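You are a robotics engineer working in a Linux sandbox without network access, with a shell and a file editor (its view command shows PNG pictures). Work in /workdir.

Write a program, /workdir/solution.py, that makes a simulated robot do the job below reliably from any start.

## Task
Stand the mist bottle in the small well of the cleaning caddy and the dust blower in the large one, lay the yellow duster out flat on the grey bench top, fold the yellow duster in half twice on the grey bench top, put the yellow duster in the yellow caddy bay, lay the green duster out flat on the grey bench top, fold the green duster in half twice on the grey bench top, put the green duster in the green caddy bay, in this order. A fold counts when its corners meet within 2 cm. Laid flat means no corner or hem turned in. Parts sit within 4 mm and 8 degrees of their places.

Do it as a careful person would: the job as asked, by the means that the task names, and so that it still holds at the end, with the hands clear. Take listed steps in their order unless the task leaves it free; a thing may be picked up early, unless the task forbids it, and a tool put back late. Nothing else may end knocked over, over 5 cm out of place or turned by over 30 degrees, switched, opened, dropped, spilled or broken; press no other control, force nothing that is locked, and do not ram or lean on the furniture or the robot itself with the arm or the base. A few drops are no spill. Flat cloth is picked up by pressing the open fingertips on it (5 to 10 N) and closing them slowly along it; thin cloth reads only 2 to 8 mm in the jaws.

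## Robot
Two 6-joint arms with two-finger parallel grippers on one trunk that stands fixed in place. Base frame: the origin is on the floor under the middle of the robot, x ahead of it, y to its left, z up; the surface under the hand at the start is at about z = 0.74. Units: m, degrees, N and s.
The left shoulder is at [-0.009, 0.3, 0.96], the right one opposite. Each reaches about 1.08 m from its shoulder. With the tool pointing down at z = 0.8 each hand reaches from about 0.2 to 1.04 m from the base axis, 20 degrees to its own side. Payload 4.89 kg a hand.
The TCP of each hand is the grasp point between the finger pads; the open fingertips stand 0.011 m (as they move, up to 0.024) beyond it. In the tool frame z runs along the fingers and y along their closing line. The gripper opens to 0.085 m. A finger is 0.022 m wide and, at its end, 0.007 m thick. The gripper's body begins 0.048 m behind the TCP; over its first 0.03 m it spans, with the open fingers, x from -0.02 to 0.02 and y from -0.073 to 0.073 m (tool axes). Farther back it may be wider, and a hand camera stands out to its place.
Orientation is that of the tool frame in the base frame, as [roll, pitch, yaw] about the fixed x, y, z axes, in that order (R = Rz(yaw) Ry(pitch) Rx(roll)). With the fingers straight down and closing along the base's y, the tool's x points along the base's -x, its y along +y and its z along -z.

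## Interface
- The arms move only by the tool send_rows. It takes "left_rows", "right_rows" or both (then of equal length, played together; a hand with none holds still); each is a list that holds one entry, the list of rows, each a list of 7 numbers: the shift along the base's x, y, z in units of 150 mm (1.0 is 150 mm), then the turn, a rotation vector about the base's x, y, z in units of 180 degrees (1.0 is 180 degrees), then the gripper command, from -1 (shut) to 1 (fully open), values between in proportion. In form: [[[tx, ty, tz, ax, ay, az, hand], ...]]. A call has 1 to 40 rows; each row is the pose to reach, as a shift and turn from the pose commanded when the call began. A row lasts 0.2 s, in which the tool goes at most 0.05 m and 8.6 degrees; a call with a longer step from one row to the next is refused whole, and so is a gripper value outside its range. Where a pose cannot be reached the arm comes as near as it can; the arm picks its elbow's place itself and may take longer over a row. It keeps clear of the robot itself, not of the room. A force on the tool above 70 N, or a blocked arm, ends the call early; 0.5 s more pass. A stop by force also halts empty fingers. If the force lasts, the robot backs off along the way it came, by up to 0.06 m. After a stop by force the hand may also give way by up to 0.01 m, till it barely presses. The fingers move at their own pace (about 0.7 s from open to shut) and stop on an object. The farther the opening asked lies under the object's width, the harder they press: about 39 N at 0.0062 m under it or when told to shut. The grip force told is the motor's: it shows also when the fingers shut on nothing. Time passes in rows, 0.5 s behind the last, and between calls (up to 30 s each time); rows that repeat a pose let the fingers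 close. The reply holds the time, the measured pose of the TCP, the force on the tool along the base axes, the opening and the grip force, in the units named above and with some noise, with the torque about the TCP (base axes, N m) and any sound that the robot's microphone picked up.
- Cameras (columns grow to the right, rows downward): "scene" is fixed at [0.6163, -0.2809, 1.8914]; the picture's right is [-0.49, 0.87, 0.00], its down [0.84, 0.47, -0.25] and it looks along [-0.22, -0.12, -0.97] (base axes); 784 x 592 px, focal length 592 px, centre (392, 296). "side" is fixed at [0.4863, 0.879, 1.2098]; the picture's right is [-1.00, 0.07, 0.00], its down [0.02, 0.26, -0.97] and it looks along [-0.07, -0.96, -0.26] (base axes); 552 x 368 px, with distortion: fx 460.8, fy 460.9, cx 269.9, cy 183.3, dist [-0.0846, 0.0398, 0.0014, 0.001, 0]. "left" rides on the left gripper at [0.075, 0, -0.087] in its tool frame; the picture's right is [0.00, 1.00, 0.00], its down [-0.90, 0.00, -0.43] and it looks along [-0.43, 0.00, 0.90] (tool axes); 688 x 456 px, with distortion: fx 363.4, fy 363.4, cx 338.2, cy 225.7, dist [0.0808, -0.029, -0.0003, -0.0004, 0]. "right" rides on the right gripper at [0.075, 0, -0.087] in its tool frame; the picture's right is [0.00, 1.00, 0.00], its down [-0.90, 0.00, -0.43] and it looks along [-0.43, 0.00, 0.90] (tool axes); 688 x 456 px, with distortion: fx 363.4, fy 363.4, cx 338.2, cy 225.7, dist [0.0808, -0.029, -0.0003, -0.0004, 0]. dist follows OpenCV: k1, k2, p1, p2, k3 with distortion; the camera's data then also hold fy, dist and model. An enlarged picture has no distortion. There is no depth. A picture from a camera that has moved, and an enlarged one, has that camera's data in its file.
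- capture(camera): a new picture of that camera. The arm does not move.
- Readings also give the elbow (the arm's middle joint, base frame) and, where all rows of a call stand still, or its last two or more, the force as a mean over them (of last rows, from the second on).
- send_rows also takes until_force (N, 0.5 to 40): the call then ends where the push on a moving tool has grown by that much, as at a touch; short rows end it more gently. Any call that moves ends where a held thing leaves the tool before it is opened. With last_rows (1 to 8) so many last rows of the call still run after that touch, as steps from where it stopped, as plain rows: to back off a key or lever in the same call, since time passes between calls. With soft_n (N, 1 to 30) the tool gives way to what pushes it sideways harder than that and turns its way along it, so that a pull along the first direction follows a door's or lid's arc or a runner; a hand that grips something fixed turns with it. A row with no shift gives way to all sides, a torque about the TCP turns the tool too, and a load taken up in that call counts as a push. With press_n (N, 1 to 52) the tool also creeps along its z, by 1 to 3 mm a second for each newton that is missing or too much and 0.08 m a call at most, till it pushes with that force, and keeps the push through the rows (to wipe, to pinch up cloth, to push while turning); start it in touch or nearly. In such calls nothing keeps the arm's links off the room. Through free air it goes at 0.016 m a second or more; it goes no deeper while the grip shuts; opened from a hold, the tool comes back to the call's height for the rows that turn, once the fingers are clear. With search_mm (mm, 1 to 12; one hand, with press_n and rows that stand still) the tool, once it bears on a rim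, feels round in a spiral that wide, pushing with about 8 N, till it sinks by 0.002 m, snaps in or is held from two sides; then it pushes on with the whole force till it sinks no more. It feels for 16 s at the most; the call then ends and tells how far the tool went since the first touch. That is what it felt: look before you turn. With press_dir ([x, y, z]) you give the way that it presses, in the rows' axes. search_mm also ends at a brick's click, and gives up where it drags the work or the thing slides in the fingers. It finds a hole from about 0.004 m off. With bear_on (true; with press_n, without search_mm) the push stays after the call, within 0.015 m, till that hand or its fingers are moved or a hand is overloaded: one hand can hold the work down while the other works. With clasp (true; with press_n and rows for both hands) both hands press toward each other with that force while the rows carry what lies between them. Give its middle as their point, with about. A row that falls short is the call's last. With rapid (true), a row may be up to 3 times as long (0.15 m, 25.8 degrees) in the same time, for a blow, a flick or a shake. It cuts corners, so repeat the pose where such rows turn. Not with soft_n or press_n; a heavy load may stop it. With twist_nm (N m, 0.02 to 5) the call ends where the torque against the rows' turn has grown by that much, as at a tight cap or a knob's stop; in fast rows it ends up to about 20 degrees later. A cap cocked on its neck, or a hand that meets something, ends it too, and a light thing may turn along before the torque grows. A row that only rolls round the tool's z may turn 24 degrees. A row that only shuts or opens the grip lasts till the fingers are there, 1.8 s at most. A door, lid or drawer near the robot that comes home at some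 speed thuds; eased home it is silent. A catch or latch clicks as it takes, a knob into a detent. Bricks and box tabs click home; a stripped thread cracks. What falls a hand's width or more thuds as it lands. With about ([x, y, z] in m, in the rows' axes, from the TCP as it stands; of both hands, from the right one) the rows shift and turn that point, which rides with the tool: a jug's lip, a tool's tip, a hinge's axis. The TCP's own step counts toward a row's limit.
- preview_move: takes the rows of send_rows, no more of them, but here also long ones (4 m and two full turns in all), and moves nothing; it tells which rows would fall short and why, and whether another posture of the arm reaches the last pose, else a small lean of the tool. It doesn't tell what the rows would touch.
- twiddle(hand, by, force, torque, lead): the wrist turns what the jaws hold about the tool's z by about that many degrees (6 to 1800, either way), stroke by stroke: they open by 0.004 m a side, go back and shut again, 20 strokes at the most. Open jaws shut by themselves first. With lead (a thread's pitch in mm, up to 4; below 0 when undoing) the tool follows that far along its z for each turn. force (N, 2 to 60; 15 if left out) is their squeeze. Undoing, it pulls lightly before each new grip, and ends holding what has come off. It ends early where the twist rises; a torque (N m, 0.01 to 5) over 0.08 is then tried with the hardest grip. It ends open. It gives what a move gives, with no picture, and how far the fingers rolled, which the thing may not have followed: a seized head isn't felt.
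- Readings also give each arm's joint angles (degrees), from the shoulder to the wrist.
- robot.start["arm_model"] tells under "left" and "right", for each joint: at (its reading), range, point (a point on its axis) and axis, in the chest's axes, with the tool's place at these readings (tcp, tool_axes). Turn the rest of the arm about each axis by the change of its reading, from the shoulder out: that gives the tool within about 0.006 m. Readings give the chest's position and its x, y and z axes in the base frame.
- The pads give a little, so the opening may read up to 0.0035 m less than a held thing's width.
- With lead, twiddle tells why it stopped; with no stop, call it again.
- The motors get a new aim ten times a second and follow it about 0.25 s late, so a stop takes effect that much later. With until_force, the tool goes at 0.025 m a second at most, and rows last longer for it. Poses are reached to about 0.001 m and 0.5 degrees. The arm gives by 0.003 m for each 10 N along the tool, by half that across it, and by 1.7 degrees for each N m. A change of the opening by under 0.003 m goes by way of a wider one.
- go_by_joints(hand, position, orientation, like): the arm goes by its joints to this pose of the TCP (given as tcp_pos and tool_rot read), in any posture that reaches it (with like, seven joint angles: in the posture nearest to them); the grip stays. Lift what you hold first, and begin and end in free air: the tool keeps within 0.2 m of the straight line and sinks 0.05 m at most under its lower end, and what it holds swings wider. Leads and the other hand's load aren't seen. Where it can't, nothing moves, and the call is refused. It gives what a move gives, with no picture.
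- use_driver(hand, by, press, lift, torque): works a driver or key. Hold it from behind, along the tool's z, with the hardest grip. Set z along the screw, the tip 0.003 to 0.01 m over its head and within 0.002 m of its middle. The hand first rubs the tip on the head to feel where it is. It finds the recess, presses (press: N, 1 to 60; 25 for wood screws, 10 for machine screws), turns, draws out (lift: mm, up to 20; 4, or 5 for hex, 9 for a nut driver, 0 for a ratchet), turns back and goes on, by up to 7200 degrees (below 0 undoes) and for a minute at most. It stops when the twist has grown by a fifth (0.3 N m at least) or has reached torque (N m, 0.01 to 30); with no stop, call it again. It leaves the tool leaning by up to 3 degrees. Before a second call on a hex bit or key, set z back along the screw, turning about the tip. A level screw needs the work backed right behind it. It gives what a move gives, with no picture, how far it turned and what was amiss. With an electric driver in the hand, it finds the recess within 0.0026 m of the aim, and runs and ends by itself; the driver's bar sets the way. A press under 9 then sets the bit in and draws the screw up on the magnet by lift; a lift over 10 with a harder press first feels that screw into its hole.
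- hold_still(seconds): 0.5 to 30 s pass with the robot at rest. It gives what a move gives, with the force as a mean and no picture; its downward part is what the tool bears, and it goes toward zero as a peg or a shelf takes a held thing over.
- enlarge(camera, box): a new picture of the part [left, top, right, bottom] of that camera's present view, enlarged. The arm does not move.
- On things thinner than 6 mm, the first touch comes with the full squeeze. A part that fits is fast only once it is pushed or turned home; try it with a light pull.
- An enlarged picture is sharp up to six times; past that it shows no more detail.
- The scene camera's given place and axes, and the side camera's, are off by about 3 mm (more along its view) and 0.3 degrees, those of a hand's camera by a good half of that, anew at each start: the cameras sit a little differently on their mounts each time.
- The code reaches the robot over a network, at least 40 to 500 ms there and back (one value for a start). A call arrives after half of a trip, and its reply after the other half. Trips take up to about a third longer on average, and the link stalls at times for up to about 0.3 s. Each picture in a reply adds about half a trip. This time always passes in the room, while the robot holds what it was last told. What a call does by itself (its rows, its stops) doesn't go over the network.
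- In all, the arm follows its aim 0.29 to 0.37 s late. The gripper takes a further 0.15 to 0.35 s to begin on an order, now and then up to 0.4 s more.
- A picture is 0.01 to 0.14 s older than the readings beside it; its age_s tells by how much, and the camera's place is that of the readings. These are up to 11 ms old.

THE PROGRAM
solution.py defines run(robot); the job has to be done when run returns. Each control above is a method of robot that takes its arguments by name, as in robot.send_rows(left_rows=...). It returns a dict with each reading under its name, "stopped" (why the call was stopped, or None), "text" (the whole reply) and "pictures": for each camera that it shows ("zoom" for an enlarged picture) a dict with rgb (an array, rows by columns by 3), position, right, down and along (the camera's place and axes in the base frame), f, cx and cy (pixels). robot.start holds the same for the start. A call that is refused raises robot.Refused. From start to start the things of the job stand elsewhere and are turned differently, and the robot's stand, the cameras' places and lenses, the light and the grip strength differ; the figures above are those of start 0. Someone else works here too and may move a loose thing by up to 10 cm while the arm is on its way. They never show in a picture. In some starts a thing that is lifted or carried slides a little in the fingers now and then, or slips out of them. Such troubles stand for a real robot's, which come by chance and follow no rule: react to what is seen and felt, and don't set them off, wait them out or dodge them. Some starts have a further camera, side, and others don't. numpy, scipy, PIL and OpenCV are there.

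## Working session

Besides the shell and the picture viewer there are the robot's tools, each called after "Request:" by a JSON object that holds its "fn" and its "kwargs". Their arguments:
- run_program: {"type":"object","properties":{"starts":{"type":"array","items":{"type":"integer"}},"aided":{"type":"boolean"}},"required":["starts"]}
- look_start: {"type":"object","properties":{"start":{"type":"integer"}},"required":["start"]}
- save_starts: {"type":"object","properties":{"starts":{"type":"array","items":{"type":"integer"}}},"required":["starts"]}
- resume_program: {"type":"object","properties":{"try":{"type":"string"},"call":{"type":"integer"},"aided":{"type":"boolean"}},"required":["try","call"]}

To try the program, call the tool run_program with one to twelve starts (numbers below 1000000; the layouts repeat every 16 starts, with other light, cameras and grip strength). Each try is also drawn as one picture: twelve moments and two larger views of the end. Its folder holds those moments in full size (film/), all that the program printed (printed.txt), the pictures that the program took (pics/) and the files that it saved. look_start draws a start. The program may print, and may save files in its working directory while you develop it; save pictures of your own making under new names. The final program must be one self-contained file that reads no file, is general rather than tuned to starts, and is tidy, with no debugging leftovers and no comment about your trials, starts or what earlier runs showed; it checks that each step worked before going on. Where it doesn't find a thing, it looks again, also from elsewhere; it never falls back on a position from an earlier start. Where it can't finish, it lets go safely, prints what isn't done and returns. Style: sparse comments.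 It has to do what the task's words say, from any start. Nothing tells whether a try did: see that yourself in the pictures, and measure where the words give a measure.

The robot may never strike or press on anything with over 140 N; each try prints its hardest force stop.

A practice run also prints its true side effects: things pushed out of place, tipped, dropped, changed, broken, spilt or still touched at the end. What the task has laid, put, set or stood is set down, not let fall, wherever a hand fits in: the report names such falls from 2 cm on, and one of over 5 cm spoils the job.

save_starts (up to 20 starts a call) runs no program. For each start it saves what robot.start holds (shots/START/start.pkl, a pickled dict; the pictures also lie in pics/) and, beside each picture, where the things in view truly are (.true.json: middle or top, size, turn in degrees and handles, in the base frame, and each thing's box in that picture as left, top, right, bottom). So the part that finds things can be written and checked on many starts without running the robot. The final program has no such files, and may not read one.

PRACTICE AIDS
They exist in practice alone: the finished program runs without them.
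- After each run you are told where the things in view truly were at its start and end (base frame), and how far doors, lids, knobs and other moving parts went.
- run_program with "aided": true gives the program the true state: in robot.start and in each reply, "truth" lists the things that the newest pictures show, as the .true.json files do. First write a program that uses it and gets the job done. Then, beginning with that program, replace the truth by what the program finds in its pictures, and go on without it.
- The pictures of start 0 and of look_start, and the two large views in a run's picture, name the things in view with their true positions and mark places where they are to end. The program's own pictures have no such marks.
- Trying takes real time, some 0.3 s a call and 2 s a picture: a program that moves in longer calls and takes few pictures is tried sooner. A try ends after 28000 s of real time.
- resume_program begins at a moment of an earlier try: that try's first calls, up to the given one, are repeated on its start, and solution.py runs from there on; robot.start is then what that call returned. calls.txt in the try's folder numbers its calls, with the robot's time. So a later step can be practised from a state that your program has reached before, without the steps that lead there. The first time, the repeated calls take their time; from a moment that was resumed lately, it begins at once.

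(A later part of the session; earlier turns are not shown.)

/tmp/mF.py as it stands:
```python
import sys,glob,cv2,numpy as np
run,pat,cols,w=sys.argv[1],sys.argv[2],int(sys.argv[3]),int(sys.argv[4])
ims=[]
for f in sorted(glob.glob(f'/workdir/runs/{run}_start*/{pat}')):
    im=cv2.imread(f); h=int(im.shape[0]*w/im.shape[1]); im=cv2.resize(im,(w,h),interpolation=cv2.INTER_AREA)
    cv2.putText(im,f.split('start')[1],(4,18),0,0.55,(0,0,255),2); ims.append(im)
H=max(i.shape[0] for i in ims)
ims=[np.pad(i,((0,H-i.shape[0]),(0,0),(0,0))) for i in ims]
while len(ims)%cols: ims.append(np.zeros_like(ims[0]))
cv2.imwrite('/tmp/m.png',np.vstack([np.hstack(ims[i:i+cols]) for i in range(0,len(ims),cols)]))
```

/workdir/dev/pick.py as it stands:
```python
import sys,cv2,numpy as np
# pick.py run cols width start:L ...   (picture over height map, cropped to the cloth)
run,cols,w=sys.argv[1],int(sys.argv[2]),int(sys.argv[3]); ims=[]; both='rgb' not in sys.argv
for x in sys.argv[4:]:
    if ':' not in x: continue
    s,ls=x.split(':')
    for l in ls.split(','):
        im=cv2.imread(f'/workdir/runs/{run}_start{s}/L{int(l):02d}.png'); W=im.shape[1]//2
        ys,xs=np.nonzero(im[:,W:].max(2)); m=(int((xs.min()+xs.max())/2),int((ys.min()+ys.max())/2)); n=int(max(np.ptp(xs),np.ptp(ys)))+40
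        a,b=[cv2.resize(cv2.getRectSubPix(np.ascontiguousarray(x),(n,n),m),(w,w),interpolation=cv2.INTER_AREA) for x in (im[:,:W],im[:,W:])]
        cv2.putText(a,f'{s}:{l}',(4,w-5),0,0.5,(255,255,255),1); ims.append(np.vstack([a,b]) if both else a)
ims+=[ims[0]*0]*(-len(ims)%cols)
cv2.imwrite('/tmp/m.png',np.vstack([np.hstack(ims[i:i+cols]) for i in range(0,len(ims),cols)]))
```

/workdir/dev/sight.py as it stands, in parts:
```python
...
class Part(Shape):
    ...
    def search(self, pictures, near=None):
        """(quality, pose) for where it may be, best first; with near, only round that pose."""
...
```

```bash
cd /workdir; ls runs | tail -3; python3 /tmp/mF.py 028 'P*.png' 7 270; cp /tmp/m.png /tmp/mP.png; python3 /tmp/mF.py 028 'F*.png' 5 384; cp /tmp/m.png /tmp/mF.png; grep -h -A5 'FOLD 2' runs/028_start259/log.txt | grep -E 'FOLD|pressed left|pinched left' | cut -c1-150
```

```text
028_start285
028_start308
028_start317
[217|661|c91] FOLD 2 0.042 0.021 12 0.006
[226|670|c93] pressed left [0.8466, -0.0104, 0.7651] [-179.9, 7.9, 108.1] F[-0.71, 1.19, 6.7] w=0.0423 ff=2.2
[232|692|c95] pinched left [0.8468, -0.0106, 0.7674] [179.4, 8.2, 108.0] F[1.23, 0.95, 13.02] w=0.0033 ff=44.5
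[242|721|c102] FOLD 2 0.042 0.015 7 0
[252|737|c105] pressed left [0.841, -0.0046, 0.765] [179.8, 8.1, 112.9] F[-0.85, 0.79, 5.83] w=0.0423 ff=0.9
[257|755|c106] pinched left [0.8411, -0.005, 0.7668] [179.7, 8.2, 112.8] F[-0.64, 0.07, 7.56] w=0.0033 ff=44.5
[267|781|c113] FOLD 2 0.032 0.021 9 0.006
[277|794|c116] pressed left [0.8402, -0.0095, 0.766] [-179.9, 8.0, 115.0] F[-1.7, 1.14, 9.03] w=0.0325 ff=1.4
[281|811|c118] pinched left [0.8402, -0.01, 0.7667] [179.8, 8.2, 114.9] F[-0.17, 0.84, 9.4] w=0.0021 ff=44.9
[291|847|c125] FOLD 2 0.055 0.021 9 0.006
[300|856|c127] pressed left [0.8402, -0.0101, 0.7626] [-179.9, 8.1, 116.2] F[-0.79, 0.62, 4.76] w=0.0558 ff=2.9
[303|868|c128] pinched left [0.8406, -0.01, 0.7667] [179.6, 8.3, 116.0] F[1.2, 1.1, 9.0] w=0.0033 ff=44.8
[313|898|c135] FOLD 2 0.042 0.021 9 0.006
[322|908|c138] pressed left [0.8361, -0.0109, 0.765] [180.0, 7.9, 119.1] F[-1.15, 0.79, 8.93] w=0.0418 ff=1.0
[327|931|c140] pinched left [0.8366, -0.0108, 0.767] [-179.9, 8.1, 119.1] F[0.14, -0.11, 2.02] w=0.0036 ff=45.2
```

View /tmp/mP.png

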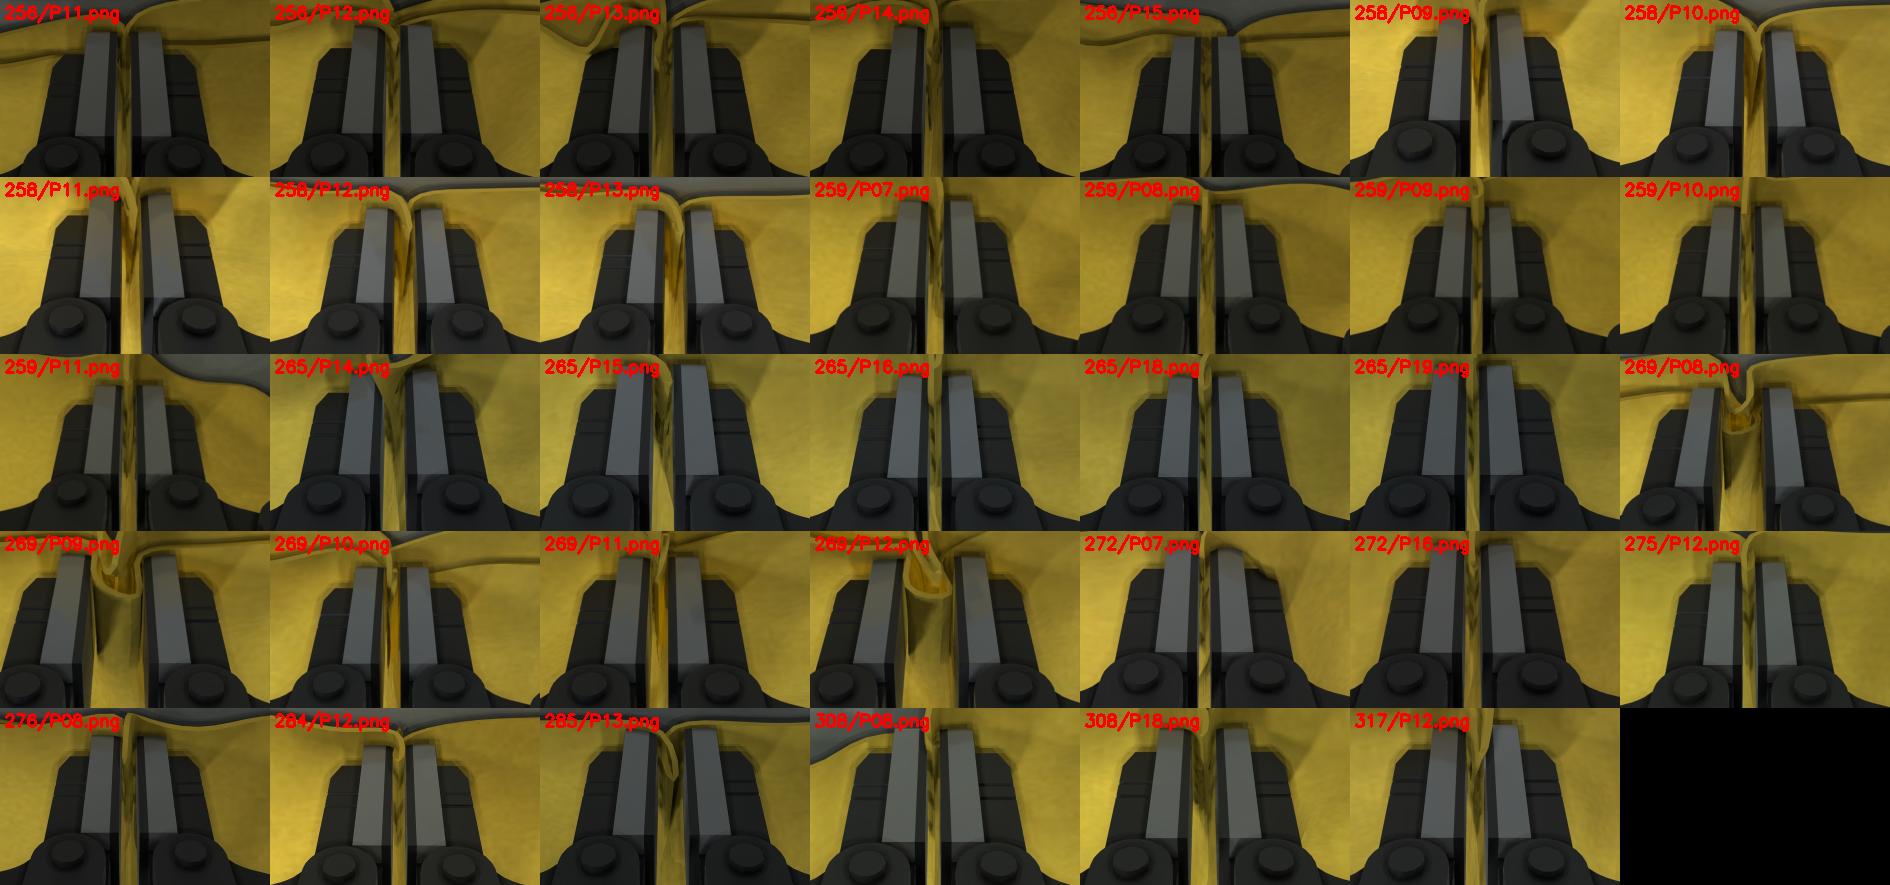

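View /tmp/mF.png

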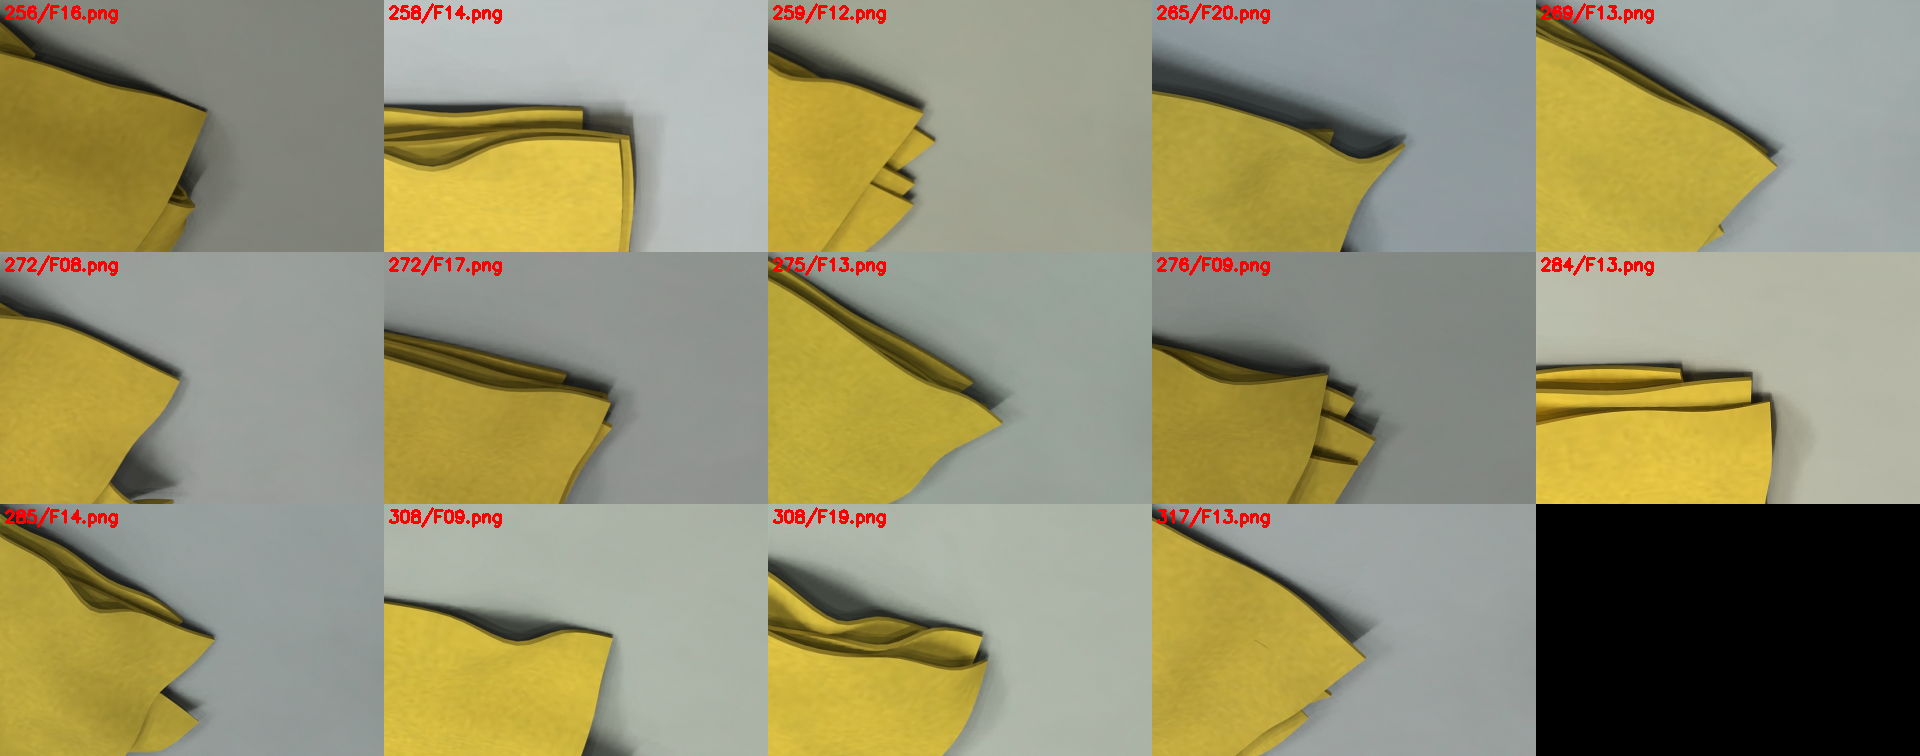

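```bash
cd /workdir; python3 dev/pick.py 028 8 240 256:15,16 258:13,14 259:11,12 265:19,20 269:12,13 272:7,8 272:16,17 275:12,13 276:8,9 284:12,13 285:13,14 308:8,9 308:18,19 317:12,13 rgb; python3 - <<'E'
import glob,re
for d in sorted(glob.glob('/workdir/runs/028_start*')):
    L=open(d+'/log.txt').read().split('\n'); out=[]; tag=None
    for l in L:
        w=l.split()
        if len(w)>2 and w[1]=='FOLD': tag='F'+w[2]; out.append(tag)
        elif tag and len(w)>2 and w[1] in('pinched','hung') and w[2]=='left':
            m=re.search(r'w=([\d.]+) ff=([\d.]+)',l); out.append(f"{w[1][0]}{float(m[1])*1000:.1f}@{float(m[2]):.0f}")
        elif len(w)>1 and w[1]=='look': tag=None
    print(d[-3:],' '.join(out))
E
```

```text
256 F1 p2.2@30 h2.2@29 F2 p3.4@30 F2 p3.1@30 F2 p4.6@30 F2 p3.6@30 F2 p2.6@30 h2.6@30
258 F1 p2.3@31 h2.3@30 F2 p3.7@30 F2 p5.0@31 F2 p3.8@31 F2 p4.8@31 F2 p4.3@31 h4.3@31 F1 p2.4@31 h2.4@31
259 F1 p2.6@44 h2.6@44 F2 p3.3@44 F2 p3.3@44 F2 p2.1@45 F2 p3.3@45 F2 p3.6@45 h3.6@45 F1 p2.4@34 h2.4@33
265 F1 p2.4@26 h2.4@26 F2 p4.2@26 F2 p3.9@26 F2 p2.5@26 F2 p2.0@26 F2 p2.6@26 h2.6@26
269 F1 p2.4@28 h2.4@29 F2 p9.2@28 F2 p10.3@27 F2 p3.6@29 F2 p3.6@29 F2 p10.3@28 h10.3@27
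272 F1 p2.0@30 h2.0@30 F2 p2.6@29 h2.6@30 F1 p2.4@30 h2.4@30 F2 p3.4@30 h3.4@30
275 F1 p2.6@21 h2.6@21 F2 p2.7@20 h2.7@20
276 F1 p2.2@33 h2.2@33 F2 p3.6@33 h3.6@32
284 F1 p2.5@39 h2.5@39 F2 p2.7@38 h2.7@39
285 F1 p2.3@43 h2.3@43 F2 p5.7@5 h5.7@4
308 F1 p2.5@27 h2.5@26 F2 p2.3@27 h2.3@27 F1 p2.4@26 h2.4@27 F2 p4.8@27 h4.8@27
317 F1 p2.3@39 h2.1@39 F2 p3.5@38 h3.5@39
```

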